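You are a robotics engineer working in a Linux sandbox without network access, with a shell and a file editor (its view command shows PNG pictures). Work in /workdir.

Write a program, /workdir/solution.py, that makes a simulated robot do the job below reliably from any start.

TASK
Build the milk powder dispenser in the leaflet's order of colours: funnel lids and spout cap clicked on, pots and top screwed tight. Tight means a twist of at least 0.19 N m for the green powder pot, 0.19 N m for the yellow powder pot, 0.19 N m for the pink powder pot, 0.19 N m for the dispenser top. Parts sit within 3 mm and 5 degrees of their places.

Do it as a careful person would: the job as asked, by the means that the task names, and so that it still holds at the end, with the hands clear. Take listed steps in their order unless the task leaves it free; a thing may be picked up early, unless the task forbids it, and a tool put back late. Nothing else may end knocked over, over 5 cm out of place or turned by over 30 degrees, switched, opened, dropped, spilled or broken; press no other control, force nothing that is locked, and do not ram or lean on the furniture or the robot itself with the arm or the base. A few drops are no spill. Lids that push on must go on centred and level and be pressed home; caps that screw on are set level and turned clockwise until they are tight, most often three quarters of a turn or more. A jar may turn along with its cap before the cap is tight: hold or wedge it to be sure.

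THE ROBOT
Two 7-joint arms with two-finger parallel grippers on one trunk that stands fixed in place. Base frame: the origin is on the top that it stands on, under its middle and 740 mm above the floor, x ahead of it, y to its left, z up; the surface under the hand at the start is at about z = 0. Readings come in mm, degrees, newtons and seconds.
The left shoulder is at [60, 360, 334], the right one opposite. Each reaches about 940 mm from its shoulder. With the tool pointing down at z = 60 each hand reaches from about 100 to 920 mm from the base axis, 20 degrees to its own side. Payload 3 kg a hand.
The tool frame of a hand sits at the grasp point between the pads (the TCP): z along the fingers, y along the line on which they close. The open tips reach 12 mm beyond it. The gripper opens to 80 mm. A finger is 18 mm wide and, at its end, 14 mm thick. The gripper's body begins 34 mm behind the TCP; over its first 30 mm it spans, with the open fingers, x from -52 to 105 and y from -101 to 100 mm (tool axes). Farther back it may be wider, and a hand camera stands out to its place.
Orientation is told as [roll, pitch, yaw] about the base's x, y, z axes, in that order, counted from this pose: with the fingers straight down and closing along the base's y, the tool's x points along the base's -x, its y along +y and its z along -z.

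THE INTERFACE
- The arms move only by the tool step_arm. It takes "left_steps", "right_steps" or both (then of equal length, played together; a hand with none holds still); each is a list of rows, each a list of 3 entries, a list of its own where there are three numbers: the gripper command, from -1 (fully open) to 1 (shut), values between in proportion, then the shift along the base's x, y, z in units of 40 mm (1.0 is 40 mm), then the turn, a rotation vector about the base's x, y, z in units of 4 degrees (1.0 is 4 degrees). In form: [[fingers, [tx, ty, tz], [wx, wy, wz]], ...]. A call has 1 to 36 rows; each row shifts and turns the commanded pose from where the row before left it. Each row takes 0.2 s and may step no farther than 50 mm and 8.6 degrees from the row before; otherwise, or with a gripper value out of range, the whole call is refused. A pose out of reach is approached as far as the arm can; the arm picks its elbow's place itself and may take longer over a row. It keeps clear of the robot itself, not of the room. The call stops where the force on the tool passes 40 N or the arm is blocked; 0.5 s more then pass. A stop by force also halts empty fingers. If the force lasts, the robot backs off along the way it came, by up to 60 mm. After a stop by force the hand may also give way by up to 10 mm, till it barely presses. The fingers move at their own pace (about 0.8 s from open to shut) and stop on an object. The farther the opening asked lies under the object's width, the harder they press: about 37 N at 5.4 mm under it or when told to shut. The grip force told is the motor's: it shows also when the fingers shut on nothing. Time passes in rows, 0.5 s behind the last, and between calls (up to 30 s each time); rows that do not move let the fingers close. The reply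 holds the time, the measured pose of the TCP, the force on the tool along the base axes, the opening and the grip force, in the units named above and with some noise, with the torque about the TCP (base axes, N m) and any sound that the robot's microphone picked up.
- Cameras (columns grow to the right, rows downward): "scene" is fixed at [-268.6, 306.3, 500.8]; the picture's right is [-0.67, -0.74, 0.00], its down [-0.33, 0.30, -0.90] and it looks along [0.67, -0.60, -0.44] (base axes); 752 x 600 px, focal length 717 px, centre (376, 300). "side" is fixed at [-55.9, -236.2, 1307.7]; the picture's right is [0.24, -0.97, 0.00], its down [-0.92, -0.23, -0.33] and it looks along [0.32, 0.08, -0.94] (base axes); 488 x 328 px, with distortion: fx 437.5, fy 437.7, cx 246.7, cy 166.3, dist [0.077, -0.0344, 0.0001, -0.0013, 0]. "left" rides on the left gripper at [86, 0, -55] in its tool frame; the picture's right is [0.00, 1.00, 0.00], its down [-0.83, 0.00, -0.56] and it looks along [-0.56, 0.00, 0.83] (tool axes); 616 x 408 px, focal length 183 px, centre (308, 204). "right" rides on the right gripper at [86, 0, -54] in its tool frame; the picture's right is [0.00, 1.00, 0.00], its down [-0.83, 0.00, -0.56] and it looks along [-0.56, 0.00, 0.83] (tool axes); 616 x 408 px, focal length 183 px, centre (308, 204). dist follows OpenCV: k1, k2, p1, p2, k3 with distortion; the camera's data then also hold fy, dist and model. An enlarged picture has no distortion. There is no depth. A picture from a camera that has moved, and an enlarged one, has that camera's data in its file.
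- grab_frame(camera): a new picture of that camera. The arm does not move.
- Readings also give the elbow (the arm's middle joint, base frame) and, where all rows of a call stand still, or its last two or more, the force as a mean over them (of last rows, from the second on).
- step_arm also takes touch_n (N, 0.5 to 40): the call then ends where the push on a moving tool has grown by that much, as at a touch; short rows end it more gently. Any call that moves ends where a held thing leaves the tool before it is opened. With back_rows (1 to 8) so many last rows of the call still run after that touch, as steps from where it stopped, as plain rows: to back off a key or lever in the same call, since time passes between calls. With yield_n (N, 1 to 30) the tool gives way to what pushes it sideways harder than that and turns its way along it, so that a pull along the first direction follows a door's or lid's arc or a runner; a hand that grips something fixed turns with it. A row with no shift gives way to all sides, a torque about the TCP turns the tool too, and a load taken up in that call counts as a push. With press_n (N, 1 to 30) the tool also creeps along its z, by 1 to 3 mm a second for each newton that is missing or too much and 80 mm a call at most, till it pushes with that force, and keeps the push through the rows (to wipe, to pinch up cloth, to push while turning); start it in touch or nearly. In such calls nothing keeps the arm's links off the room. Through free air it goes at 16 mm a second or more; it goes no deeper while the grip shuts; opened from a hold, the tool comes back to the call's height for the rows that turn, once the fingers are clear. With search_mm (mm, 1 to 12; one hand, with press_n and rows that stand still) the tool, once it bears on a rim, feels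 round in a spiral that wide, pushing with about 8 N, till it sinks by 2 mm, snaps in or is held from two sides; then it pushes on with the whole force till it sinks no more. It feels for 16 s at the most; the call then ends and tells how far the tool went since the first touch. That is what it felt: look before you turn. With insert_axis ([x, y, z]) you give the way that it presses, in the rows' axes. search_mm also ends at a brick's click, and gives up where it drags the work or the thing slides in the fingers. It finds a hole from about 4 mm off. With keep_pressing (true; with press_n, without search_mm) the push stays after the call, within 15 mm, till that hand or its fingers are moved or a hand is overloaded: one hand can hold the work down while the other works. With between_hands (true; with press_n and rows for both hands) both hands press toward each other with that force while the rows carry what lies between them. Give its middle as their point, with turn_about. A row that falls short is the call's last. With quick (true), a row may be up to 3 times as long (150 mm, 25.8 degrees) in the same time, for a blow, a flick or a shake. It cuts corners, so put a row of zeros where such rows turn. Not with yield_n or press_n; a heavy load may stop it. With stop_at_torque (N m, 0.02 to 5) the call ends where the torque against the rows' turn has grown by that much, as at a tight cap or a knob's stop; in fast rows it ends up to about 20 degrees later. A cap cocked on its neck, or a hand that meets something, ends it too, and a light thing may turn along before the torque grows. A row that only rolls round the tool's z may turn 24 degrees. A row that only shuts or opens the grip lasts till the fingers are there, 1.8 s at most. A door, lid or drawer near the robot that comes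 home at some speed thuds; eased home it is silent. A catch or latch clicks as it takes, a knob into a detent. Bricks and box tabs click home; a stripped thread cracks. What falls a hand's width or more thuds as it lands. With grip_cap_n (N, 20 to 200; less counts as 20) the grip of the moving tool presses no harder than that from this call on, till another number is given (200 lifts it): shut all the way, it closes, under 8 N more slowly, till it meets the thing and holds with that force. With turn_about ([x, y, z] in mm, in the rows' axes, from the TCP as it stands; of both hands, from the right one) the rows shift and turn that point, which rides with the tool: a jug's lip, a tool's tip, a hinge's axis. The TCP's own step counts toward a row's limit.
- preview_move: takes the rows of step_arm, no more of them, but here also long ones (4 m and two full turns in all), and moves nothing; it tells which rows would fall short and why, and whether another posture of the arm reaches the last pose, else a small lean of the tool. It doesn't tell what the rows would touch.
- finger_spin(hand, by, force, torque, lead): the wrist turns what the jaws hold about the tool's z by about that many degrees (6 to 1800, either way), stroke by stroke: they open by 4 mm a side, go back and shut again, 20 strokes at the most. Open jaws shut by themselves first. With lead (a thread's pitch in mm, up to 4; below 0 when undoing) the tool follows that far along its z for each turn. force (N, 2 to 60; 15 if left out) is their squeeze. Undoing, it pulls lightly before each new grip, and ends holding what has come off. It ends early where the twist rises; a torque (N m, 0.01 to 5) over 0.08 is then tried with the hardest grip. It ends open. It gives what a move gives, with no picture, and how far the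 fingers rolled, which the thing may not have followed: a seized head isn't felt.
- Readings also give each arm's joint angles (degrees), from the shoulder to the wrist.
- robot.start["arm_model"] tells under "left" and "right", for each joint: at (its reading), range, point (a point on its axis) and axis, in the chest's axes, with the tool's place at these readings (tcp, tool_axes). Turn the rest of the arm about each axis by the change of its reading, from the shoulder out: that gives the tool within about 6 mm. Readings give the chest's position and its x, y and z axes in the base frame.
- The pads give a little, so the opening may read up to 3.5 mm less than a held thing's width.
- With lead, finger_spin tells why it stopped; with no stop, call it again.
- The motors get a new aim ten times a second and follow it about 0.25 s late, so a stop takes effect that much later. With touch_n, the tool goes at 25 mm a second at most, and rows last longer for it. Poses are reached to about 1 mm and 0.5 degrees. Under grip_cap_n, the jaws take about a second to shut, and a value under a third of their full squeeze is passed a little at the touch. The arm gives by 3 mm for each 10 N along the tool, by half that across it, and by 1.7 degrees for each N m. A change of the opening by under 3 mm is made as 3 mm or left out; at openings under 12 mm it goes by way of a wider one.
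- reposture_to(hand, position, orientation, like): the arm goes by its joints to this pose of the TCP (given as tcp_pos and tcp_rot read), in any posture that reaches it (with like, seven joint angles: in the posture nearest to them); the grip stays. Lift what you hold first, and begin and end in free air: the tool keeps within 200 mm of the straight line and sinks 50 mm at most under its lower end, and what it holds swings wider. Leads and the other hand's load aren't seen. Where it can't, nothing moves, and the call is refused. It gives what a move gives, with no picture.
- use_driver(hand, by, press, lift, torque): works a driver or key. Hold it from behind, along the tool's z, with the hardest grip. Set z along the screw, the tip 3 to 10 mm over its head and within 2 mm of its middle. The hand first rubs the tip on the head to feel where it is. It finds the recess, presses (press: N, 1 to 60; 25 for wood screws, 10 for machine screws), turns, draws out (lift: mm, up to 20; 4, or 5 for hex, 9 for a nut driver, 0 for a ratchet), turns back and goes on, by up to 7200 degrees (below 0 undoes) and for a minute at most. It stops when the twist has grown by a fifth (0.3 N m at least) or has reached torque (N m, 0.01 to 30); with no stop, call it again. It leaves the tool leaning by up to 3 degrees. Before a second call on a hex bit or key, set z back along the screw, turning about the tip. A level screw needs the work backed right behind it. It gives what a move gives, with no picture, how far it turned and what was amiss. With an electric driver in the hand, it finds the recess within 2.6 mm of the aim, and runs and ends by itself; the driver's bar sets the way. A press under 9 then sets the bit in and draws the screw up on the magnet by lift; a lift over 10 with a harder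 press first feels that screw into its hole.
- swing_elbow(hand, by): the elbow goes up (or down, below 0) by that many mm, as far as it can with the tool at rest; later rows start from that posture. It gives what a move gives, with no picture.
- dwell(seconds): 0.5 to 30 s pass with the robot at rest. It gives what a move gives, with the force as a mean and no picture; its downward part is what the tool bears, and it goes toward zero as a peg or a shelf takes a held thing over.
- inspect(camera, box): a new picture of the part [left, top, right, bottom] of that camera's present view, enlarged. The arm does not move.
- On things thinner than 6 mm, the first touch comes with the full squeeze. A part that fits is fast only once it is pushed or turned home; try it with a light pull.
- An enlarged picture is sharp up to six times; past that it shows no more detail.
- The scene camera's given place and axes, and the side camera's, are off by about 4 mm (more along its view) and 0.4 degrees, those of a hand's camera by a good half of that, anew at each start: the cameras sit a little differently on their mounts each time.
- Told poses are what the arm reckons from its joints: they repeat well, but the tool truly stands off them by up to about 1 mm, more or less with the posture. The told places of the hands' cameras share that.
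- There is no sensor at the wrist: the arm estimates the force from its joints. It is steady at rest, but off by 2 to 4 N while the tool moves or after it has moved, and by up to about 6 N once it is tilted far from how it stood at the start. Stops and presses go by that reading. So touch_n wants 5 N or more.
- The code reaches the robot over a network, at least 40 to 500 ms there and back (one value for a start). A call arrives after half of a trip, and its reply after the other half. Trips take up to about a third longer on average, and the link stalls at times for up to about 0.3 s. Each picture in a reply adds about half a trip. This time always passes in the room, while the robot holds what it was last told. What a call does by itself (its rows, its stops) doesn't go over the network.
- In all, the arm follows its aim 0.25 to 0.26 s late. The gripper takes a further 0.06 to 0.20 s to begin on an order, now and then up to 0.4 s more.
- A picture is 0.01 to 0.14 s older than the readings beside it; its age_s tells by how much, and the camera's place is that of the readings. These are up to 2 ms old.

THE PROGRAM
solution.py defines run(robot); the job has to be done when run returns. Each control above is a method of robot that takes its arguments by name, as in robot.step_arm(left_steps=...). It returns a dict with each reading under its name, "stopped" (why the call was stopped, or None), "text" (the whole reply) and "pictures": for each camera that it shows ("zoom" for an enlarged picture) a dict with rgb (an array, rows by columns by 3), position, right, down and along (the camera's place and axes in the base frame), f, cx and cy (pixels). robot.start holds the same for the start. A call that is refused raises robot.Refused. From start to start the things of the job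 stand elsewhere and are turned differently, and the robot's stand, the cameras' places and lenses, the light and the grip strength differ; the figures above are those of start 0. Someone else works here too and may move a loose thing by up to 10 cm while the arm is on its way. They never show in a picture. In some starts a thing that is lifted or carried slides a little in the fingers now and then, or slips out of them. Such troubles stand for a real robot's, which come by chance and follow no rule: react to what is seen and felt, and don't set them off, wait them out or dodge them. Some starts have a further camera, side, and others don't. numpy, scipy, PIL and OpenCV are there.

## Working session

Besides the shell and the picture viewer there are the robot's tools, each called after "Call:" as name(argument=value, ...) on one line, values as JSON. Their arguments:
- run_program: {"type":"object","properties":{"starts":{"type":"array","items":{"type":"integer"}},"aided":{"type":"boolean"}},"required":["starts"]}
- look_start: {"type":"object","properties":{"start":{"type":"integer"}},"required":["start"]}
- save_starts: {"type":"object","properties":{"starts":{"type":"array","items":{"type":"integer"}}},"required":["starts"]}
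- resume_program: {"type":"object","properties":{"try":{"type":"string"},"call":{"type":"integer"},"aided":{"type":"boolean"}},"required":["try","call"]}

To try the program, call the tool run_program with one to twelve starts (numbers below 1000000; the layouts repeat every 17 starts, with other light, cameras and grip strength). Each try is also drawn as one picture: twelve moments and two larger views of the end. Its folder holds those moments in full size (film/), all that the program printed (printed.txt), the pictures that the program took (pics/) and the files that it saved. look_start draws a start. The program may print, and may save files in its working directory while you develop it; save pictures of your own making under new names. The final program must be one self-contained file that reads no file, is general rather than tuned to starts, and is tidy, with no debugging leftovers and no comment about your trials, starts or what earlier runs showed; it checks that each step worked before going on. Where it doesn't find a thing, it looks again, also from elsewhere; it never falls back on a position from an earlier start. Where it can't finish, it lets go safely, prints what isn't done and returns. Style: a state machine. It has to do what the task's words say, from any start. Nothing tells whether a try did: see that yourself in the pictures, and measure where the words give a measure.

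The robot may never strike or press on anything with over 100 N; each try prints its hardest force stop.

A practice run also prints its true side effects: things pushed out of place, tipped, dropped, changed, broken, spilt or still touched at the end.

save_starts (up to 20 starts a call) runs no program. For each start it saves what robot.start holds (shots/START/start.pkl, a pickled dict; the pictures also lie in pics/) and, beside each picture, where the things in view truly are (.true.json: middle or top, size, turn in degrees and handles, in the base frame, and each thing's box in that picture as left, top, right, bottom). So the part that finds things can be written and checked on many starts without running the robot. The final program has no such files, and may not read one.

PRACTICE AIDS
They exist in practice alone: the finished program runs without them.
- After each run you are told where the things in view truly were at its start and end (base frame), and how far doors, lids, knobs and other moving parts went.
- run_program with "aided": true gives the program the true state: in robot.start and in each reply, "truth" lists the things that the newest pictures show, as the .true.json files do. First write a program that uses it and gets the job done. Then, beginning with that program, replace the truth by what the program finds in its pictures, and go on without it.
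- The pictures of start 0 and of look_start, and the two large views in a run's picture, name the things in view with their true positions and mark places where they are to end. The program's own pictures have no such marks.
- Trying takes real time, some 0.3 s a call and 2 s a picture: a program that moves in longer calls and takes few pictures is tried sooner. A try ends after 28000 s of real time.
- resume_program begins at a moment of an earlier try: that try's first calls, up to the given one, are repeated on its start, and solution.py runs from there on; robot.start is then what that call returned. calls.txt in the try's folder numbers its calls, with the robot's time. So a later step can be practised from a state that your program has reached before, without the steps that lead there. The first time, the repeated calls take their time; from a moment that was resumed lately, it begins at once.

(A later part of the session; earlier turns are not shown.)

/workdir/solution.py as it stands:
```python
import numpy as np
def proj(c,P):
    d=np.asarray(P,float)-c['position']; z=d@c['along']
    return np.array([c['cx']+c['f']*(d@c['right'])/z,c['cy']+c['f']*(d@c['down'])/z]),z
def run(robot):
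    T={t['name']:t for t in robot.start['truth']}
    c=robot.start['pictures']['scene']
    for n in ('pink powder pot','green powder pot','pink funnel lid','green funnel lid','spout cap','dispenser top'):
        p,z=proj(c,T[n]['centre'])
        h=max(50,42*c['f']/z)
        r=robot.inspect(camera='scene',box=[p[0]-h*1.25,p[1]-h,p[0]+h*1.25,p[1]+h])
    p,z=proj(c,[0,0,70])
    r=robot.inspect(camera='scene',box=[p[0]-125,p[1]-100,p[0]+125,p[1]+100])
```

```bash
cd /workdir && cat > tmp/devlib.py <<'E'
import numpy as np, pickle, time
from scipy.spatial.transform import Rotation as Rot
R0=np.diag([-1.,1,-1])
def down(yaw): return Rot.from_euler('z',yaw,degrees=True).as_matrix()@R0
def proj(c,P):
    d=np.asarray(P,float)-c['position']; z=d@c['along']
    return np.array([c['cx']+c['f']*(d@c['right'])/z,c['cy']+c['f']*(d@c['down'])/z]),z
class Dev:
    def __init__(s,robot):
        s.r=robot; s.last=robot.start; s.g={'left':-1,'right':-1}; s.T={}; s.note(robot.start); s.n=0
    def note(s,r):
        if 'left_tcp_pos' in r: s.last=r
        for t in r.get('truth',[]): s.T[t['name']]=t
        return r
    def call(s,name,**k):
        s.n+=1
        return s.note(getattr(s.r,name)(**k))
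    def pos(s,h): return np.array(s.last[h+'_tcp_pos'],float)
    def R(s,h): return Rot.from_euler('xyz',s.last[h+'_tcp_rot'],degrees=True).as_matrix()@R0
    def show(s,h,tag=''):
        r=s.last
        std=('time','left_','right_','chest','left joints','right joints')
        extra=[l for l in r['text'].split('\n') if not l.startswith(std)]
        print(s.n,tag,'t',r['time'],'p',r[h+'_tcp_pos'],'r',r[h+'_tcp_rot'],'F',r[h+'_wrist_force'],'M',r[h+'_moment'],'w',r[h+'_grip_width'],r[h+'_finger_force'],'j7',r[h+'_joint angles'][6],extra)
    def rel(s,h,d=(0,0,0),w=(0,0,0),v=30,vw=8,n=None,tail=0,**k):
        d=np.array(d,float); w=np.array(w,float)
        if n is None: n=int(max(1,np.ceil(np.linalg.norm(d)/v),np.ceil(np.linalg.norm(w)/vw)))
        rows=[[s.g[h],list(d/n/40),list(w/n/4)]]*n+[[s.g[h],[0,0,0],[0,0,0]]]*tail
        for i in range(0,len(rows),36):
            r=s.call('step_arm',**{h+'_steps':rows[i:i+36]},**k)
            if r['stopped']: break
        return r
    def go(s,h,p,yaw=None,fix=False,**k):
        w=np.zeros(3)
        if yaw is not None:
            w=Rot.from_matrix(down(yaw)@s.R(h).T).as_rotvec(degrees=True)
        r=s.rel(h,np.array(p)-s.pos(h),w,**k)
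        if fix: s.go(h,p,yaw)
        return r
    def grip(s,h,width,**k):
        s.g[h]=1-width/40
        return s.rel(h,n=1,**k)
    def zoom(s,cam,P,rad,c=None):
        c=c or s.call('grab_frame',camera=cam)['pictures'][cam]
        p,z=proj(c,P); H,W=c['rgb'].shape[:2]
        h=max(H/12,rad*c['f']/z)
        return s.call('inspect',camera=cam,box=[max(0,p[0]-h*W/H),max(0,p[1]-h),min(W,p[0]+h*W/H),min(H,p[1]+h)])
    def tr(s,*names):
        s.call('grab_frame',camera='side')
        for n in names: print('   ',n,{k:s.T[n][k] for k in ('centre','yaw','tilt','foot_top_z')})
E
cat > tmp/e1.py <<'E'
def run(robot):
    d=Dev(robot); h='right'
    lid=np.array(d.T['blue funnel lid']['centre']); pot=np.array(d.T['blue powder pot']['centre'])
    d.go(h,[300,-250,250],0); d.show(h,'a')
    yaw=110
    d.go(h,[lid[0],lid[1],120],yaw); d.show(h,'above')
    d.go(h,[lid[0],lid[1],80],yaw); d.show(h,'above2')
    d.zoom(h,lid,50)
    d.go(h,[lid[0],lid[1],20.5],yaw,v=15); d.show(h,'down')
    d.grip(h,0); d.show(h,'grip')
    d.call('grab_frame',camera=h)
    d.go(h,[lid[0],lid[1],110],yaw); d.show(h,'up')
    d.tr('blue funnel lid')
    d.go(h,[pot[0],pot[1],100],yaw); d.show(h,'over')
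    d.go(h,[pot[0],pot[1],80],yaw,fix=True); d.show(h,'over')
    d.call('grab_frame',camera=h)
    d.tr('blue funnel lid')
    d.rel(h,[0,0,-20],v=1,touch_n=6); d.show(h,'touch')
    d.zoom('scene',pot+[0,0,30],50,robot.start['pictures']['scene'])
    d.tr('blue funnel lid','blue powder pot')
    for f in (10,20,30):
        d.rel(h,n=8,press_n=f); d.show(h,'press%d'%f)
        d.tr('blue funnel lid','blue powder pot')
    d.grip(h,80); d.show(h,'open')
    d.rel(h,[0,0,60]); d.show(h,'up')
    d.zoom('scene',pot+[0,0,30],50,robot.start['pictures']['scene'])
    d.call('grab_frame',camera=h)
    d.tr('blue funnel lid','blue powder pot')
E
cat tmp/devlib.py tmp/e1.py > solution.py
```

```text
(no output)
```

Call:
run_program(starts=[13], aided=true)

```text
start 13: the program ran to its end; ended at 37 s after 29 calls; force stops 0; side effects: pd pot blue is still touched; picture: runs/004_start13/film.png
truly, at the start (base frame, mm): blue powder pot middle [261.0, -145.0, 26.0], turned 72.0 degrees; blue funnel lid middle [144.0, -191.0, 12.0], turned 83.0 degrees; green powder pot middle [381.0, -297.0, 26.0], turned 51.0 degrees; green funnel lid middle [305.0, -6.0, 12.0], turned -179.0 degrees; yellow powder pot middle [100.0, 83.0, 26.0], turned -154.0 degrees; yellow funnel lid middle [217.0, 70.0, 12.0], turned -60.0 degrees; pink powder pot middle [594.0, -471.0, 26.0], turned -54.0 degrees; pink funnel lid middle [496.0, -367.0, 12.0], turned -33.0 degrees; spout cap middle [232.0, -251.0, 6.0], turned -48.0 degrees; dispenser top middle [37.0, 158.0, 14.0], turned -15.0 degrees; dispenser leaflet middle [496.0, 60.0, 133.0], turned -48.0 degrees
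truly, at the end (base frame, mm): blue powder pot middle [260.0, -145.0, 76.0], turned 72.0 degrees; blue funnel lid middle [144.0, -191.0, 12.0], turned 83.0 degrees; green powder pot middle [381.0, -297.0, 26.0], turned 51.0 degrees; green funnel lid middle [305.0, -6.0, 12.0], turned -179.0 degrees; yellow powder pot middle [100.0, 83.0, 26.0], turned -154.0 degrees; yellow funnel lid middle [217.0, 70.0, 12.0], turned -60.0 degrees; pink powder pot middle [594.0, -471.0, 26.0], turned -54.0 degrees; pink funnel lid middle [496.0, -367.0, 12.0], turned -33.0 degrees; spout cap middle [232.0, -251.0, 6.0], turned -48.0 degrees; dispenser top middle [37.0, 158.0, 14.0], turned -15.0 degrees; dispenser leaflet middle [496.0, 60.0, 133.0], turned -48.0 degrees
, -1.0, 0.2] M [0.03, -0.09, -0.04] w 0.0 20.4 j7 -50.0 ['right hand out of reach, approached as far as the arm can: row 1 (row 1: joint 2, 4 at its end (1 is at the shoulder); short by 14.0 mm and 6.0 degrees)']
    blue funnel lid {'centre': [144.0, -191.0, 12.0], 'yaw': 83.0, 'tilt': 0, 'foot_top_z': [0.0, 24.0]}
11 over t 12.8 p [260.7, -143.6, 99.7] r [0.3, 0.4, 110.1] F [-0.1, -0.2, 0.6] M [-0.01, 0.01, 0.0] w 0.0 20.3 j7 -115.4 []
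13 over t 14.6 p [260.9, -144.9, 80.8] r [-0.2, -0.2, 109.9] F [-0.5, -0.4, -0.3] M [-0.09, -0.19, -0.03] w 0.0 20.8 j7 -116.4 []
    blue funnel lid {'centre': [144.0, -191.0, 12.0], 'yaw': 83.0, 'tilt': 0, 'foot_top_z': [0.0, 24.0]}
16 touch t 20.0 p [261.0, -144.5, 60.7] r [-0.2, -0.2, 109.9] F [-1.1, 0.6, -0.1] M [-0.22, -0.08, -0.01] w 0.0 20.4 j7 -117.2 []
    blue funnel lid {'centre': [144.0, -191.0, 12.0], 'yaw': 83.0, 'tilt': 0, 'foot_top_z': [0.0, 24.0]}
    blue powder pot {'centre': [261.0, -145.0, 26.0], 'yaw': 72.0, 'tilt': 0, 'foot_top_z': [0.0, 52.0]}
19 press10 t 22.9 p [260.7, -144.6, 38.0] r [-0.2, -0.2, 109.9] F [-0.7, 1.1, 1.0] M [-0.16, -0.1, 0.08] w 0.0 20.6 j7 -118.2 []
    blue funnel lid {'centre': [144.0, -191.0, 12.0], 'yaw': 83.0, 'tilt': 0, 'foot_top_z': [0.0, 24.0]}
    blue powder pot {'centre': [261.0, -145.0, 26.0], 'yaw': 72.0, 'tilt': 0, 'foot_top_z': [0.0, 52.0]}
21 press20 t 25.6 p [261.3, -144.6, 35.3] r [-0.6, -0.1, 109.9] F [-3.0, 2.2, 19.4] M [-0.31, -0.26, -0.02] w 0.0 20.7 j7 -118.2 []
    blue funnel lid {'centre': [144.0, -191.0, 12.0], 'yaw': 83.0, 'tilt': 0, 'foot_top_z': [0.0, 24.0]}
    blue powder pot {'centre': [261.0, -145.0, 26.0], 'yaw': 72.0, 'tilt': 0, 'foot_top_z': [0.0, 52.0]}
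23 press30 t 28.2 p [261.4, -144.6, 35.1] r [-0.7, 0.0, 109.9] F [-5.1, 2.6, 28.9] M [-0.34, -0.3, 0.0] w 0.0 19.3 j7 -118.2 []
    blue funnel lid {'centre': [144.0, -191.0, 12.0], 'yaw': 83.0, 'tilt': 0, 'foot_top_z': [0.0, 24.0]}
    blue powder pot {'centre': [261.0, -145.0, 26.0], 'yaw': 72.0, 'tilt': 0, 'foot_top_z': [0.0, 52.0]}
25 open t 35.1 p [261.6, -144.7, 35.6] r [-0.8, 0.1, 109.9] F [-0.5, 0.1, 1.2] M [-0.09, -0.11, -0.02] w 0.0 0.0 j7 -118.1 []
26 up t 36.2 p [260.8, -145.7, 86.0] r [-0.1, -0.3, 109.8] F [-0.9, 0.4, -0.6] M [-0.17, -0.25, -0.05] w 0.0 0.0 j7 -116.3 []
    blue funnel lid {'centre': [144.0, -191.0, 12.0], 'yaw': 83.0, 'tilt': 0, 'foot_top_z': [0.0, 24.0]}
    blue powder pot {'centre': [260.0, -145.0, 76.0], 'yaw': 72.0, 'tilt': 1, 'foot_top_z': [50.0, 102.0]}
```

```bash
cd /workdir && head -12 runs/004_start13/printed.txt | cut -c1-420
```

```text
1 a t 2.9 p [300.2, -250.6, 249.7] r [-0.2, 0.0, 0.0] F [0.2, -1.0, 1.4] M [0.07, -0.03, -0.03] w 79.9 0.0 j7 5.1 []
2 above t 4.4 p [260.2, -233.7, 216.3] r [0.0, 0.1, 28.5] F [-0.6, -0.6, -0.1] M [-0.07, -0.2, -0.05] w 79.9 0.0 j7 -46.8 ['right hand out of reach, approached as far as the arm can: row 4 (row 4: joint 2, 4 at its end (1 is at the shoulder); short by 7.0 mm and 3.0 degrees)']
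3 above2 t 5.3 p [259.7, -232.2, 215.3] r [0.2, 0.6, 29.9] F [-0.3, -0.4, -0.3] M [-0.01, -0.1, 0.07] w 79.9 0.0 j7 -48.2 ['right hand out of reach, approached as far as the arm can: row 1 (row 1: joint 2, 4 at its end (1 is at the shoulder); short by 15.0 mm and 6.0 degrees)']
6 down t 6.8 p [259.3, -231.5, 213.4] r [0.2, 0.6, 30.8] F [-0.7, -0.6, 0.6] M [-0.05, -0.08, -0.02] w 79.9 0.0 j7 -48.8 ['right hand out of reach, approached as far as the arm can: row 1 (row 1: joint 2, 4 at its end (1 is at the shoulder); short by 12.0 mm and 4.0 degrees)']
7 grip t 8.5 p [259.3, -231.5, 213.4] r [0.2, 0.6, 30.8] F [-0.7, -0.6, 0.6] M [-0.06, -0.07, -0.03] w 0.0 20.1 j7 -48.8 []
9 up t 9.8 p [257.7, -230.6, 211.6] r [0.1, 0.7, 32.3] F [-0.4, -1.0, 0.2] M [0.03, -0.09, -0.04] w 0.0 20.4 j7 -50.0 ['right hand out of reach, approached as far as the arm can: row 1 (row 1: joint 2, 4 at its end (1 is at the shoulder); short by 14.0 mm and 6.0 degrees)']
    blue funnel lid {'centre': [144.0, -191.0, 12.0], 'yaw': 83.0, 'tilt': 0, 'foot_top_z': [0.0, 24.0]}
11 over t 12.8 p [260.7, -143.6, 99.7] r [0.3, 0.4, 110.1] F [-0.1, -0.2, 0.6] M [-0.01, 0.01, 0.0] w 0.0 20.3 j7 -115.4 []
13 over t 14.6 p [260.9, -144.9, 80.8] r [-0.2, -0.2, 109.9] F [-0.5, -0.4, -0.3] M [-0.09, -0.19, -0.03] w 0.0 20.8 j7 -116.4 []
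    blue funnel lid {'centre': [144.0, -191.0, 12.0], 'yaw': 83.0, 'tilt': 0, 'foot_top_z': [0.0, 24.0]}
16 touch t 20.0 p [261.0, -144.5, 60.7] r [-0.2, -0.2, 109.9] F [-1.1, 0.6, -0.1] M [-0.22, -0.08, -0.01] w 0.0 20.4 j7 -117.2 []
    blue funnel lid {'centre': [144.0, -191.0, 12.0], 'yaw': 83.0, 'tilt': 0, 'foot_top_z': [0.0, 24.0]}
```

```bash
cd /workdir && cat > tmp/e2.py <<'E'
def pick(d,h,name,z,yaw,up=150):
    p=np.array(d.T[name]['centre'])
    d.go(h,[p[0],p[1],up],yaw); d.go(h,[p[0],p[1],z+60],yaw); d.show(h,'above')
    d.zoom(h,p,50)
    d.go(h,[p[0],p[1],z+15],yaw,v=15); d.go(h,[p[0],p[1],z],yaw,v=5); d.show(h,'down')
    d.grip(h,0); d.show(h,'grip')
    d.call('grab_frame',camera=h)
    d.go(h,[p[0],p[1],up],yaw); d.show(h,'up')
    d.tr(name)
def run(robot):
    d=Dev(robot); h='right'
    d.rel('left',[-60,60,180])
    pot=np.array(d.T['blue powder pot']['centre'])
    d.go(h,[400,-250,250],60)
    pick(d,h,'blue funnel lid',20.5,100)
    yaw=100
    d.go(h,[pot[0],pot[1],150],yaw); d.show(h,'over')
    d.go(h,[pot[0],pot[1],80],yaw,fix=True); d.show(h,'over')
    d.call('grab_frame',camera=h)
    d.tr('blue funnel lid')
    d.rel(h,[0,0,-20],v=1,touch_n=6); d.show(h,'touch')
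    d.tr('blue funnel lid','blue powder pot')
    for f in (10,20,30):
        d.rel(h,n=8,press_n=f); d.show(h,'press%d'%f)
        d.tr('blue funnel lid','blue powder pot')
    d.grip(h,80); d.show(h,'open')
    d.rel(h,[0,0,60]); d.show(h,'up')
    d.zoom('scene',pot+[0,0,30],50,robot.start['pictures']['scene'])
    d.zoom(h,pot+[0,0,30],50)
    d.tr('blue funnel lid','blue powder pot')
    yaw=150
    d.go(h,[pot[0],pot[1],150],yaw)
    pick(d,h,'green powder pot',33,yaw)
    d.go(h,[pot[0],pot[1],150],yaw); d.go(h,[pot[0],pot[1],108],yaw,fix=True); d.show(h,'over')
    d.call('grab_frame',camera=h)
    d.rel(h,[0,0,-25],v=1,touch_n=6); d.show(h,'touch')
    d.tr('green powder pot','blue powder pot')
    for i in range(6):
        d.rel(h,w=[0,0,-45],vw=7.5,press_n=12,stop_at_torque=0.5); d.show(h,'turn')
        d.tr('green powder pot','blue funnel lid','blue powder pot')
E
cat tmp/devlib.py tmp/e2.py > solution.py
```

```text
(no output)
```

Call:
run_program(starts=[0], aided=true)

```text
start 0: the program ran to its end; ended at 79 s after 60 calls; force stops 0; side effects: pd pot green is still touched; picture: runs/005_start0/film.png
truly, at the start (base frame, mm): blue powder pot middle [484.0, -239.0, 26.0], turned 4.0 degrees; blue funnel lid middle [213.0, 66.0, 12.0], turned -110.0 degrees; green powder pot middle [513.0, -356.0, 26.0], turned 35.0 degrees; green funnel lid middle [256.0, -172.0, 12.0], turned 108.0 degrees; yellow powder pot middle [170.0, -89.0, 26.0], turned -77.0 degrees; yellow funnel lid middle [423.0, -136.0, 12.0], turned 23.0 degrees; pink powder pot middle [336.0, -23.0, 26.0], turned -119.0 degrees; pink funnel lid middle [370.0, -408.0, 12.0], turned -148.0 degrees; spout cap middle [278.0, -360.0, 6.0], turned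 124.0 degrees; dispenser top middle [312.0, -276.0, 14.0], turned 163.0 degrees; dispenser leaflet middle [505.0, 90.0, 133.0], turned -49.0 degrees
truly, at the end (base frame, mm): blue powder pot middle [485.0, -238.0, 26.0], turned -9.0 degrees; blue funnel lid middle [485.0, -238.0, 58.0], turned -123.0 degrees; green powder pot middle [485.0, -238.0, 82.0], turned 125.0 degrees; green funnel lid middle [256.0, -172.0, 12.0], turned 108.0 degrees; yellow powder pot middle [170.0, -89.0, 26.0], turned -77.0 degrees; yellow funnel lid middle [423.0, -136.0, 12.0], turned 23.0 degrees; pink powder pot middle [336.0, -23.0, 26.0], turned -119.0 degrees; pink funnel lid middle [370.0, -408.0, 12.0], turned -148.0 degrees; spout cap middle [278.0, -360.0, 6.0], turned 124.0 degrees; dispenser top middle [312.0, -276.0, 14.0], turned 163.0 degrees; dispenser leaflet middle [505.0, 90.0, 133.0], turned -49.0 degrees
.0, 'tilt': 0, 'foot_top_z': [59.0, 111.0]}
    blue funnel lid {'centre': [485.0, -241.0, 58.0], 'yaw': -113.0, 'tilt': 0, 'foot_top_z': [46.0, 70.0]}
    blue powder pot {'centre': [485.0, -241.0, 26.0], 'yaw': 2.0, 'tilt': 0, 'foot_top_z': [0.0, 52.0]}
51 turn t 68.7 p [486.0, -239.5, 91.2] r [-0.2, 0.0, 60.2] F [-1.8, -4.1, 13.9] M [0.31, -0.17, -0.09] w 57.5 37.2 j7 -39.8 []
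    green powder pot {'centre': [485.0, -241.0, 84.0], 'yaw': -54.0, 'tilt': 0, 'foot_top_z': [58.0, 110.0]}
    blue funnel lid {'centre': [485.0, -241.0, 58.0], 'yaw': -114.0, 'tilt': 0, 'foot_top_z': [46.0, 70.0]}
    blue powder pot {'centre': [485.0, -241.0, 26.0], 'yaw': 1.0, 'tilt': 0, 'foot_top_z': [0.0, 52.0]}
53 turn t 71.0 p [485.0, -239.6, 90.7] r [-0.1, 0.0, 14.8] F [-0.7, -5.9, 11.2] M [0.23, -0.15, 0.02] w 57.5 37.2 j7 2.6 []
    green powder pot {'centre': [483.0, -240.0, 84.0], 'yaw': -100.0, 'tilt': 0, 'foot_top_z': [58.0, 110.0]}
    blue funnel lid {'centre': [483.0, -240.0, 58.0], 'yaw': -116.0, 'tilt': 0, 'foot_top_z': [46.0, 70.0]}
    blue powder pot {'centre': [484.0, -240.0, 26.0], 'yaw': -2.0, 'tilt': 0, 'foot_top_z': [0.0, 52.0]}
55 turn t 73.3 p [485.0, -239.8, 90.2] r [0.1, 0.2, -30.2] F [-2.9, -5.6, 11.0] M [0.14, -0.06, -0.16] w 57.5 36.6 j7 44.2 []
    green powder pot {'centre': [484.0, -239.0, 83.0], 'yaw': -145.0, 'tilt': 0, 'foot_top_z': [57.0, 109.0]}
    blue funnel lid {'centre': [483.0, -239.0, 58.0], 'yaw': -118.0, 'tilt': 0, 'foot_top_z': [46.0, 70.0]}
    blue powder pot {'centre': [483.0, -239.0, 26.0], 'yaw': -4.0, 'tilt': 0, 'foot_top_z': [0.0, 52.0]}
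57 turn t 75.7 p [484.2, -239.4, 89.8] r [-0.1, 0.1, -75.2] F [-4.6, -3.5, 11.7] M [0.32, -0.04, -0.22] w 57.5 36.7 j7 86.6 []
    green powder pot {'centre': [483.0, -238.0, 83.0], 'yaw': 170.0, 'tilt': 0, 'foot_top_z': [57.0, 109.0]}
    blue funnel lid {'centre': [483.0, -238.0, 58.0], 'yaw': -120.0, 'tilt': 0, 'foot_top_z': [46.0, 70.0]}
    blue powder pot {'centre': [483.0, -238.0, 26.0], 'yaw': -5.0, 'tilt': 0, 'foot_top_z': [0.0, 52.0]}
59 turn t 78.4 p [484.7, -238.9, 89.4] r [-0.1, 0.3, -120.1] F [-2.7, -2.7, 11.7] M [0.44, -0.04, -0.01] w 57.5 37.1 j7 120.7 []
    green powder pot {'centre': [485.0, -238.0, 82.0], 'yaw': 125.0, 'tilt': 0, 'foot_top_z': [56.0, 108.0]}
    blue funnel lid {'centre': [485.0, -238.0, 58.0], 'yaw': -123.0, 'tilt': 0, 'foot_top_z': [46.0, 70.0]}
    blue powder pot {'centre': [485.0, -238.0, 26.0], 'yaw': -9.0, 'tilt': 0, 'foot_top_z': [0.0, 52.0]}
```

```bash
cd /workdir && head -42 $(ls -d runs/*|tail -1)/printed.txt | cut -c1-330
```

```text
4 above t 9.9 p [212.6, 65.2, 80.1] r [0.2, 0.1, 99.8] F [-1.1, -2.8, 1.4] M [0.24, -0.12, -0.08] w 80.0 0.1 j7 -8.8 []
8 down t 13.5 p [213.3, 67.0, 20.8] r [0.2, 0.1, 99.9] F [-0.5, -1.1, 1.4] M [0.17, 0.0, -0.06] w 80.0 0.0 j7 0.8 []
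9 grip t 15.5 p [213.3, 66.3, 20.9] r [0.1, 0.0, 99.9] F [0.9, -2.3, 0.4] M [0.32, 0.15, -0.07] w 45.0 36.5 j7 0.9 []
11 up t 17.7 p [212.0, 65.2, 149.7] r [0.2, 0.0, 99.9] F [-0.5, -1.2, -0.6] M [0.27, -0.12, 0.01] w 45.0 36.6 j7 -24.9 []
    blue funnel lid {'centre': [213.0, 65.0, 141.0], 'yaw': -111.0, 'tilt': 0, 'foot_top_z': [129.0, 153.0]}
13 over t 21.8 p [483.9, -238.8, 149.4] r [0.1, 0.1, 99.9] F [-0.7, -1.8, 2.0] M [0.25, -0.02, -0.07] w 45.0 36.1 j7 -83.0 []
15 over t 24.1 p [484.1, -238.5, 80.5] r [0.1, 0.1, 99.9] F [-0.4, -2.1, 2.5] M [0.3, -0.14, -0.12] w 49.1 36.5 j7 -73.6 []
    blue funnel lid {'centre': [484.0, -239.0, 72.0], 'yaw': -111.0, 'tilt': 0, 'foot_top_z': [60.0, 84.0]}
18 touch t 28.8 p [484.3, -238.5, 67.8] r [0.1, 0.1, 99.9] F [-2.2, -2.7, 3.0] M [0.48, -0.15, 0.0] w 49.1 36.9 j7 -71.9 ["stopped in row 16 (right hand): the force on the tool changed by as much as was asked; the commanded pose now lies on the row's line, as far along as the tool got"]
    blue funnel lid {'centre': [484.0, -239.0, 59.0], 'yaw': -111.0, 'tilt': 0, 'foot_top_z': [47.0, 71.0]}
    blue powder pot {'centre': [484.0, -239.0, 26.0], 'yaw': 4.0, 'tilt': 0, 'foot_top_z': [0.0, 52.0]}
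20 press10 t 31.5 p [484.6, -238.7, 67.7] r [-0.1, 0.1, 99.9] F [-2.6, -2.9, 9.4] M [0.61, -0.1, 0.0] w 49.1 36.8 j7 -71.9 []
    blue funnel lid {'centre': [484.0, -239.0, 59.0], 'yaw': -111.0, 'tilt': 0, 'foot_top_z': [47.0, 71.0]}
    blue powder pot {'centre': [484.0, -239.0, 26.0], 'yaw': 4.0, 'tilt': 0, 'foot_top_z': [0.0, 52.0]}
22 press20 t 34.2 p [484.7, -238.5, 67.5] r [-0.2, 0.1, 99.9] F [-4.5, -4.7, 20.0] M [0.55, -0.05, 0.0] w 49.1 36.9 j7 -71.6 []
    blue funnel lid {'centre': [485.0, -239.0, 59.0], 'yaw': -111.0, 'tilt': 0, 'foot_top_z': [47.0, 71.0]}
    blue powder pot {'centre': [484.0, -239.0, 26.0], 'yaw': 4.0, 'tilt': 0, 'foot_top_z': [0.0, 52.0]}
24 press30 t 36.9 p [484.8, -238.5, 66.4] r [0.0, 0.1, 100.0] F [-8.8, -4.5, 29.6] M [0.56, 0.21, 0.03] w 49.1 36.5 j7 -71.6 ['heard: snap']
    blue funnel lid {'centre': [484.0, -239.0, 58.0], 'yaw': -111.0, 'tilt': 0, 'foot_top_z': [46.0, 70.0]}
    blue powder pot {'centre': [484.0, -239.0, 26.0], 'yaw': 4.0, 'tilt': 0, 'foot_top_z': [0.0, 52.0]}
26 open t 39.2 p [484.7, -238.6, 66.5] r [0.1, 0.1, 99.9] F [-1.5, -1.8, 1.8] M [0.32, -0.15, -0.1] w 80.0 0.2 j7 -71.7 []
27 up t 40.5 p [483.5, -239.1, 116.0] r [0.1, 0.1, 99.9] F [-0.8, -3.0, 0.0] M [0.34, -0.08, -0.19] w 80.0 0.1 j7 -78.7 []
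    blue funnel lid {'centre': [484.0, -239.0, 58.0], 'yaw': -111.0, 'tilt': 0, 'foot_top_z': [46.0, 70.0]}
    blue powder pot {'centre': [484.0, -239.0, 26.0], 'yaw': 4.0, 'tilt': 0, 'foot_top_z': [0.0, 52.0]}
34 above t 47.4 p [512.8, -355.7, 92.9] r [0.1, 0.4, 150.2] F [-1.4, -1.4, 1.1] M [0.27, -0.22, -0.08] w 80.0 0.1 j7 -141.5 []
38 down t 51.1 p [512.8, -355.8, 32.7] r [0.0, -0.1, 150.1] F [0.9, -3.6, 1.5] M [0.41, 0.06, -0.06] w 80.0 0.0 j7 -136.1 []
39 grip t 52.8 p [512.7, -355.8, 32.9] r [0.0, -0.1, 150.1] F [1.0, -3.6, 1.7] M [0.41, 0.05, -0.06] w 57.5 37.2 j7 -136.1 []
41 up t 54.7 p [512.6, -355.5, 151.2] r [0.0, -0.1, 150.1] F [-1.7, -2.2, -0.1] M [0.31, -0.15, -0.31] w 57.5 37.3 j7 -148.0 []
    green powder pot {'centre': [514.0, -356.0, 144.0], 'yaw': 35.0, 'tilt': 0, 'foot_top_z': [118.0, 170.0]}
45 over t 58.7 p [483.7, -238.8, 107.6] r [0.1, 0.4, 150.1] F [-0.7, -2.4, 2.2] M [0.35, -0.09, 0.06] w 57.5 37.0 j7 -125.9 []
47 touch t 63.9 p [484.7, -239.2, 92.4] r [0.1, 0.4, 150.1] F [-2.5, -3.7, 1.9] M [0.38, -0.13, -0.04] w 57.5 37.2 j7 -123.4 ["stopped in row 20 (right hand): the force on the tool changed by as much as was asked; the commanded pose now lies on the row's line, as far along as the tool got"]
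    green powder pot {'centre': [485.0, -240.0, 85.0], 'yaw': 35.0, 'tilt': 0, 'foot_top_z': [59.0, 112.0]}
    blue powder pot {'centre': [486.0, -240.0, 26.0], 'yaw': 3.0, 'tilt': 0, 'foot_top_z': [0.0, 52.0]}
49 turn t 66.3 p [485.3, -239.3, 91.9] r [0.0, 0.2, 105.0] F [-0.2, -3.3, 9.7] M [0.32, -0.06, -0.05] w 57.5 36.9 j7 -81.7 []
    green powder pot {'centre': [485.0, -241.0, 85.0], 'yaw': -10.0, 'tilt': 0, 'foot_top_z': [59.0, 111.0]}
    blue funnel lid {'centre': [485.0, -241.0, 58.0], 'yaw': -113.0, 'tilt': 0, 'foot_top_z': [46.0, 70.0]}
    blue powder pot {'centre': [485.0, -241.0, 26.0], 'yaw': 2.0, 'tilt': 0, 'foot_top_z': [0.0, 52.0]}
51 turn t 68.7 p [486.0, -239.5, 91.2] r [-0.2, 0.0, 60.2] F [-1.8, -4.1, 13.9] M [0.31, -0.17, -0.09] w 57.5 37.2 j7 -39.8 []
    green powder pot {'centre': [485.0, -241.0, 84.0], 'yaw': -54.0, 'tilt': 0, 'foot_top_z': [58.0, 110.0]}
    blue funnel lid {'centre': [485.0, -241.0, 58.0], 'yaw': -114.0, 'tilt': 0, 'foot_top_z': [46.0, 70.0]}
    blue powder pot {'centre': [485.0, -241.0, 26.0], 'yaw': 1.0, 'tilt': 0, 'foot_top_z': [0.0, 52.0]}
53 turn t 71.0 p [485.0, -239.6, 90.7] r [-0.1, 0.0, 14.8] F [-0.7, -5.9, 11.2] M [0.23, -0.15, 0.02] w 57.5 37.2 j7 2.6 []
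```

```bash
cd /workdir && cat > tmp/e3.py <<'E'
def run(robot):
    d=Dev(robot); h='right'; d.g[h]=1
    def st(tag):
        d.call('grab_frame',camera='side'); g,l,b=(d.T[n] for n in('green powder pot','blue funnel lid','blue powder pot'))
        d.show(h,tag); print('      rel',(g['yaw']-l['yaw'])%360,'lid-pot',(l['yaw']-b['yaw'])%360,'pot',b['yaw'],b['centre'],g['foot_top_z'])
    d.grip(h,80); d.rel(h,w=[0,0,290],vw=20); d.show(h,'back'); d.grip(h,0); st('grip')
    for f in (10,10,10,10,10,20,30,30):
        d.rel(h,w=[0,0,-35],vw=5,press_n=f,stop_at_torque=0.6); st('turn%d'%f)
    d.grip(h,80); d.rel(h,w=[0,0,200],vw=20); d.show(h,'back'); d.grip(h,0); st('grip')
    for tq in (0.15,0.2,0.25,0.3,0.35,0.4,0.5):
        d.rel(h,n=3,press_n=30)
        d.rel(h,w=[0,0,-20],vw=2,press_n=30,stop_at_torque=tq); st('tq%.2f'%tq)
E
cat tmp/devlib.py tmp/e3.py > solution.py
python3 - <<'E'
import re
s=open('/workdir/tmp/devlib.py').read()
s=s.replace("extra=[l for l","extra=[l[:110] for l")
open('/workdir/tmp/devlib.py','w').write(s)
E
cat tmp/devlib.py tmp/e3.py > solution.py; tail -3 runs/005_start0/calls.txt
```

```text
58 76.0 s grab_frame
59 78.4 s step_arm
60 78.7 s grab_frame
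```

Call:
resume_program(try="005_start0", call=59, aided=true)

```text
start 0: the program ran to its end; ended at 151 s after 45 calls; force stops 0; side effects: pd pot green is still touched; picture: runs/006_start0/film.png
truly, at the start (base frame, mm): blue powder pot middle [484.0, -239.0, 26.0], turned 4.0 degrees; blue funnel lid middle [213.0, 66.0, 12.0], turned -110.0 degrees; green powder pot middle [513.0, -356.0, 26.0], turned 35.0 degrees; green funnel lid middle [256.0, -172.0, 12.0], turned 108.0 degrees; yellow powder pot middle [170.0, -89.0, 26.0], turned -77.0 degrees; yellow funnel lid middle [423.0, -136.0, 12.0], turned 23.0 degrees; pink powder pot middle [336.0, -23.0, 26.0], turned -119.0 degrees; pink funnel lid middle [370.0, -408.0, 12.0], turned -148.0 degrees; spout cap middle [278.0, -360.0, 6.0], turned 124.0 degrees; dispenser top middle [312.0, -276.0, 14.0], turned 163.0 degrees; dispenser leaflet middle [505.0, 90.0, 133.0], turned -49.0 degrees
truly, at the end (base frame, mm): blue powder pot middle [494.0, -234.0, 26.0], turned -77.0 degrees; blue funnel lid middle [494.0, -234.0, 58.0], turned 49.0 degrees; green powder pot middle [494.0, -234.0, 80.0], turned 106.0 degrees; green funnel lid middle [256.0, -172.0, 12.0], turned 108.0 degrees; yellow powder pot middle [170.0, -89.0, 26.0], turned -77.0 degrees; yellow funnel lid middle [423.0, -136.0, 12.0], turned 23.0 degrees; pink powder pot middle [336.0, -23.0, 26.0], turned -119.0 degrees; pink funnel lid middle [370.0, -408.0, 12.0], turned -148.0 degrees; spout cap middle [278.0, -360.0, 6.0], turned 124.0 degrees; dispenser top middle [312.0, -276.0, 14.0], turned 163.0 degrees; dispenser leaflet middle [505.0, 90.0, 133.0], turned -49.0 degrees
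 0.02] w 57.5 36.2 j7 78.2 []
      rel 63.0 lid-pot 220.0 pot -42.0 [486.0, -238.0, 26.0] [54.0, 106.0]
20 turn30 t 108.1 p [486.5, -238.6, 83.3] r [0.3, 0.5, -109.7] F [-3.4, -5.0, 32.2] M [0.25, 0.25, 0.06] w 57.5 36.3 j7 109.5 []
      rel 57.0 lid-pot 209.0 pot -61.0 [487.0, -238.0, 26.0] [54.0, 106.0]
22 back t 113.3 p [484.0, -239.2, 73.1] r [0.2, 0.5, 90.1] F [-0.3, -1.4, 1.1] M [0.13, -0.01, -0.18] w 79.5 0.0 j7 -68.8 []
24 grip t 115.5 p [484.0, -239.1, 73.1] r [0.2, 0.4, 89.6] F [0.1, -1.2, 1.8] M [0.11, -0.09, -0.17] w 57.4 36.9 j7 -68.4 []
      rel 58.0 lid-pot 209.0 pot -61.0 [484.0, -238.0, 26.0] [54.0, 106.0]
27 tq0.15 t 118.5 p [484.1, -238.9, 73.0] r [0.1, 0.4, 87.9] F [0.1, -1.6, 1.8] M [0.28, 0.0, 0.01] w 57.4 37.0 j7 -67.0 ['stopped in row 3 (right hand): the torque grew by the amount asked; the commanded pose is now the measured one']
      rel 58.0 lid-pot 207.0 pot -61.0 [484.0, -238.0, 26.0] [54.0, 106.0]
30 tq0.20 t 124.2 p [486.4, -237.9, 72.4] r [-0.1, 0.1, 68.4] F [-7.0, -2.0, 28.6] M [0.43, -0.12, 0.02] w 57.5 36.7 j7 -49.7 []
      rel 58.0 lid-pot 192.0 pot -65.0 [486.0, -237.0, 26.0] [54.0, 106.0]
33 tq0.25 t 130.3 p [486.8, -237.8, 72.3] r [-0.3, -0.2, 51.0] F [1.0, -1.3, 3.0] M [0.33, 0.0, -0.13] w 57.4 36.9 j7 -34.2 ['stopped in row 10 (right hand): the torque grew by the amount asked; the commanded pose is now the measured on']
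      rel 57.0 lid-pot 176.0 pot -66.0 [487.0, -237.0, 26.0] [54.0, 106.0]
36 tq0.30 t 133.8 p [488.1, -235.7, 72.5] r [-0.3, -0.5, 43.8] F [0.6, -2.0, 0.7] M [0.3, 0.12, -0.24] w 57.4 36.8 j7 -27.8 ['stopped in row 6 (right hand): the torque grew by the amount asked; the commanded pose is now the measured one']
      rel 57.0 lid-pot 170.0 pot -67.0 [488.0, -235.0, 26.0] [54.0, 106.0]
39 tq0.35 t 139.7 p [490.2, -235.0, 72.1] r [-0.4, -1.0, 29.1] F [-2.7, -4.3, 8.1] M [0.58, -0.17, 0.07] w 57.4 36.8 j7 -14.7 ['stopped in row 9 (right hand): the torque grew by the amount asked; the commanded pose is now the measured one']
      rel 58.0 lid-pot 157.0 pot -69.0 [490.0, -234.0, 26.0] [54.0, 106.0]
42 tq0.40 t 144.7 p [492.7, -233.5, 72.1] r [-0.4, -1.4, 9.6] F [-5.1, -5.1, 28.2] M [0.45, 0.05, 0.03] w 57.4 36.8 j7 3.2 []
      rel 57.0 lid-pot 144.0 pot -75.0 [493.0, -234.0, 26.0] [54.0, 106.0]
45 tq0.50 t 150.5 p [493.2, -233.4, 72.1] r [-0.3, -1.5, -10.7] F [-2.3, -3.5, 30.5] M [0.45, -0.09, -0.08] w 57.4 37.1 j7 21.4 []
      rel 57.0 lid-pot 126.0 pot -77.0 [494.0, -234.0, 26.0] [54.0, 106.0]
```

```bash
cd /workdir && head -22 $(ls -d runs/*|tail -1)/printed.txt | cut -c1-230
```

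```text
2 back t 84.2 p [484.0, -238.9, 86.0] r [0.1, 0.6, 170.2] F [-1.2, -2.3, 1.8] M [0.33, -0.07, -0.16] w 80.0 0.0 j7 -146.7 []
4 grip t 86.1 p [484.0, -239.0, 85.8] r [0.1, 0.6, 170.1] F [-2.7, -2.3, 2.0] M [0.42, -0.18, -0.16] w 57.5 37.3 j7 -146.6 []
      rel 248.0 lid-pot 246.0 pot -9.0 [484.0, -239.0, 26.0] [56.0, 108.0]
6 turn10 t 88.6 p [485.3, -238.7, 85.4] r [-0.1, 0.4, 135.2] F [1.4, -1.5, 10.6] M [0.2, -0.16, -0.05] w 57.5 37.1 j7 -114.1 []
      rel 221.0 lid-pot 245.0 pot -16.0 [486.0, -239.0, 26.0] [56.0, 108.0]
8 turn10 t 91.2 p [485.5, -239.2, 85.0] r [-0.1, 0.3, 100.1] F [-1.2, -3.2, 11.7] M [0.11, -0.09, -0.24] w 57.5 36.8 j7 -81.6 []
      rel 191.0 lid-pot 245.0 pot -21.0 [485.0, -240.0, 26.0] [56.0, 108.0]
10 turn10 t 93.7 p [485.5, -239.6, 84.6] r [-0.2, 0.3, 65.0] F [-0.5, -4.3, 10.9] M [0.17, -0.11, -0.01] w 57.5 36.7 j7 -48.9 []
      rel 157.0 lid-pot 246.0 pot -23.0 [485.0, -241.0, 26.0] [55.0, 107.0]
12 turn10 t 96.3 p [485.6, -239.6, 84.2] r [0.0, 0.1, 30.0] F [-0.9, -4.1, 10.4] M [0.12, -0.12, 0.06] w 57.5 36.9 j7 -17.0 []
      rel 123.0 lid-pot 245.0 pot -23.0 [485.0, -240.0, 26.0] [55.0, 107.0]
14 turn10 t 98.8 p [485.2, -239.7, 84.0] r [0.0, 0.0, -5.0] F [0.8, -3.5, 7.0] M [0.31, 0.23, -0.15] w 57.5 37.2 j7 15.1 []
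      rel 89.0 lid-pot 245.0 pot -24.0 [484.0, -240.0, 26.0] [54.0, 107.0]
16 turn20 t 101.7 p [486.0, -239.0, 83.7] r [0.2, 0.1, -40.0] F [-1.8, -4.1, 20.1] M [0.44, 0.05, -0.1] w 57.5 37.4 j7 46.9 []
      rel 72.0 lid-pot 239.0 pot -36.0 [485.0, -238.0, 26.0] [54.0, 106.0]
18 turn30 t 105.5 p [486.4, -238.5, 83.4] r [0.3, 0.2, -74.7] F [-4.2, -5.3, 30.3] M [0.45, 0.41, 0.02] w 57.5 36.2 j7 78.2 []
      rel 63.0 lid-pot 220.0 pot -42.0 [486.0, -238.0, 26.0] [54.0, 106.0]
20 turn30 t 108.1 p [486.5, -238.6, 83.3] r [0.3, 0.5, -109.7] F [-3.4, -5.0, 32.2] M [0.25, 0.25, 0.06] w 57.5 36.3 j7 109.5 []
      rel 57.0 lid-pot 209.0 pot -61.0 [487.0, -238.0, 26.0] [54.0, 106.0]
22 back t 113.3 p [484.0, -239.2, 73.1] r [0.2, 0.5, 90.1] F [-0.3, -1.4, 1.1] M [0.13, -0.01, -0.18] w 79.5 0.0 j7 -68.8 []
24 grip t 115.5 p [484.0, -239.1, 73.1] r [0.2, 0.4, 89.6] F [0.1, -1.2, 1.8] M [0.11, -0.09, -0.17] w 57.4 36.9 j7 -68.4 []
      rel 58.0 lid-pot 209.0 pot -61.0 [484.0, -238.0, 26.0] [54.0, 106.0]
```

```bash
cd /workdir && cat > tmp/e4.py <<'E'
def run(robot):
    d=Dev(robot); h='right'; d.g[h]=1
    def st(tag):
        d.call('grab_frame',camera='side'); g,l,b=(d.T[n] for n in('green powder pot','blue funnel lid','blue powder pot'))
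        print(tag,'z',d.pos(h)[2],'rel',(g['yaw']-l['yaw'])%360,'lid-pot',(l['yaw']-b['yaw'])%360,'pot',b['yaw'],b['centre'])
    def series(tag,n,step,**k):
        M=[];J=[]
        for i in range(n):
            r=d.rel(h,w=[0,0,step],n=1,**k); M.append(r[h+'_moment'][2]); J.append(r[h+'_joint angles'][6])
        print(tag,'j7',J[0],J[-1],'mean %.3f'%np.mean(M[2:]),M,'F',r[h+'_wrist_force'])
        print('   dwell',[d.call('dwell',seconds=s)[h+'_moment'][2] for s in (0.5,0.5,2)])
    st('a')
    d.rel(h,n=6,press_n=30)
    series('load30',16,-1.5,press_n=30); st('b')
    d.rel(h,n=6,press_n=2)
    d.grip(h,80); d.show(h,'open')
    d.rel(h,w=[0,0,30],vw=10)
    d.rel(h,w=[0,0,-6],vw=10)
    series('free',16,-1.5)
    d.rel(h,w=[0,0,30],vw=10)
    d.rel(h,w=[0,0,-6],vw=10)
    series('free',16,-1.5)
    series('freeccw',16,1.5)
    d.grip(h,0); st('c')
    for f in (5,10,15,20,25):
        d.rel(h,n=6,press_n=f)
        series('load%d'%f,12,-1.5,press_n=f); st('b')
E
cat tmp/devlib.py tmp/e4.py > solution.py; grep -n "" runs/006_start0/calls.txt | sed -n '1,2p;76,84p'
```

```text
1:1 2.1 s step_arm
2:2 5.1 s step_arm
76:76 105.5 s step_arm
77:77 105.7 s grab_frame
78:78 108.1 s step_arm
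79:79 108.3 s grab_frame
80:80 110.6 s step_arm
81:81 113.3 s step_arm
82:82 115.5 s step_arm
83:83 115.7 s grab_frame
84:84 117.2 s step_arm
```

Call:
resume_program(try="006_start0", call=82, aided=true)

```text
start 0: the program ran to its end; ended at 309 s after 172 calls; force stops 0; side effects: pd pot green is still touched; picture: runs/007_start0/film.png
truly, at the start (base frame, mm): blue powder pot middle [484.0, -239.0, 26.0], turned 4.0 degrees; blue funnel lid middle [213.0, 66.0, 12.0], turned -110.0 degrees; green powder pot middle [513.0, -356.0, 26.0], turned 35.0 degrees; green funnel lid middle [256.0, -172.0, 12.0], turned 108.0 degrees; yellow powder pot middle [170.0, -89.0, 26.0], turned -77.0 degrees; yellow funnel lid middle [423.0, -136.0, 12.0], turned 23.0 degrees; pink powder pot middle [336.0, -23.0, 26.0], turned -119.0 degrees; pink funnel lid middle [370.0, -408.0, 12.0], turned -148.0 degrees; spout cap middle [278.0, -360.0, 6.0], turned 124.0 degrees; dispenser top middle [312.0, -276.0, 14.0], turned 163.0 degrees; dispenser leaflet middle [505.0, 90.0, 133.0], turned -49.0 degrees
truly, at the end (base frame, mm): blue powder pot middle [486.0, -239.0, 26.0], turned -119.0 degrees; blue funnel lid middle [486.0, -239.0, 58.0], turned 32.0 degrees; green powder pot middle [486.0, -239.0, 80.0], turned 89.0 degrees; green funnel lid middle [256.0, -172.0, 12.0], turned 108.0 degrees; yellow powder pot middle [170.0, -89.0, 26.0], turned -77.0 degrees; yellow funnel lid middle [423.0, -136.0, 12.0], turned 23.0 degrees; pink powder pot middle [336.0, -23.0, 26.0], turned -119.0 degrees; pink funnel lid middle [370.0, -408.0, 12.0], turned -148.0 degrees; spout cap middle [278.0, -360.0, 6.0], turned 124.0 degrees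; dispenser top middle [312.0, -276.0, 14.0], turned 163.0 degrees; dispenser leaflet middle [505.0, 90.0, 133.0], turned -49.0 degrees
a z 73.1 rel 58.0 lid-pot 209.0 pot -61.0 [484.0, -238.0, 26.0]
load30 j7 -67.7 -47.8 mean -0.025 [-0.08, 0.0, -0.06, -0.06, 0.11, -0.01, -0.22, 0.0, 0.06, -0.06, 0.03, -0.07, 0.04, 0.1, -0.07, -0.14] F [-5.6, -4.1, 31.1]
   dwell [-0.19, -0.22, -0.23]
b z 72.2 rel 57.0 lid-pot 189.0 pot -64.0 [486.0, -237.0, 26.0]
24 open t 142.1 p [483.8, -239.4, 72.3] r [0.0, 0.3, 66.0] F [-1.0, -1.0, 1.2] M [0.37, -0.05, -0.08] w 80.0 0.0 j7 -47.6 []
free j7 -67.2 -47.1 mean -0.131 [-0.22, -0.24, -0.04, -0.13, -0.14, -0.12, -0.18, -0.32, -0.19, -0.18, -0.24, -0.05, 0.01, 0.08, -0.12, -0.22] F [0.2, -3.4, 2.3]
   dwell [-0.23, -0.22, -0.23]
free j7 -67.3 -47.4 mean -0.119 [0.03, 0.03, -0.09, 0.12, -0.12, -0.15, -0.13, -0.11, -0.24, -0.12, -0.15, -0.27, -0.19, -0.09, -0.03, -0.09] F [-2.1, -0.9, 2.6]
   dwell [-0.09, -0.09, -0.09]
freeccw j7 -48.4 -68.0 mean -0.196 [0.02, -0.36, -0.29, -0.25, -0.16, -0.14, -0.17, -0.35, -0.25, -0.12, -0.15, -0.2, -0.26, -0.09, -0.21, -0.11] F [-1.9, -2.0, 1.4]
   dwell [-0.11, -0.1, -0.11]
c z 72.1 rel 57.0 lid-pot 189.0 pot -67.0 [484.0, -239.0, 26.0]
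load5 j7 -67.1 -52.5 mean -0.181 [-0.07, -0.11, -0.03, -0.2, -0.12, -0.26, -0.37, -0.33, -0.16, -0.17, -0.13, -0.04] F [-0.6, -2.9, 6.9]
   dwell [-0.06, -0.07, -0.07]
b z 72.0 rel 58.0 lid-pot 189.0 pot -85.0 [484.0, -239.0, 26.0]
load10 j7 -51.0 -36.7 mean -0.100 [-0.14, -0.04, -0.09, 0.02, -0.01, -0.1, -0.15, -0.04, -0.18, -0.1, -0.14, -0.21] F [-0.6, -1.3, 9.6]
   dwell [-0.23, -0.23, -0.25]
b z 72.0 rel 57.0 lid-pot 188.0 pot -102.0 [484.0, -239.0, 26.0]
load15 j7 -35.0 -20.5 mean -0.082 [-0.21, -0.05, -0.08, -0.04, -0.08, -0.18, -0.15, -0.17, -0.15, -0.02, 0.06, -0.01] F [-0.9, -1.5, 16.1]
   dwell [-0.02, -0.05, -0.06]
b z 71.9 rel 57.0 lid-pot 181.0 pot -113.0 [486.0, -239.0, 26.0]
load20 j7 -19.3 -4.7 mean -0.123 [-0.09, -0.01, -0.13, -0.09, -0.17, -0.15, -0.12, -0.1, -0.09, -0.15, -0.2, -0.03] F [-2.6, -3.0, 17.9]
   dwell [-0.05, -0.06, -0.09]
b z 71.9 rel 57.0 lid-pot 168.0 pot -118.0 [486.0, -239.0, 26.0]
load25 j7 -3.2 11.5 mean -0.039 [0.13, -0.05, -0.05, -0.02, 0.02, -0.06, -0.08, -0.13, -0.04, -0.03, -0.03, 0.03] F [-3.0, -3.8, 24.8]
   dwell [0.0, -0.03, -0.05]
b z 71.7 rel 57.0 lid-pot 151.0 pot -119.0 [486.0, -239.0, 26.0]
```

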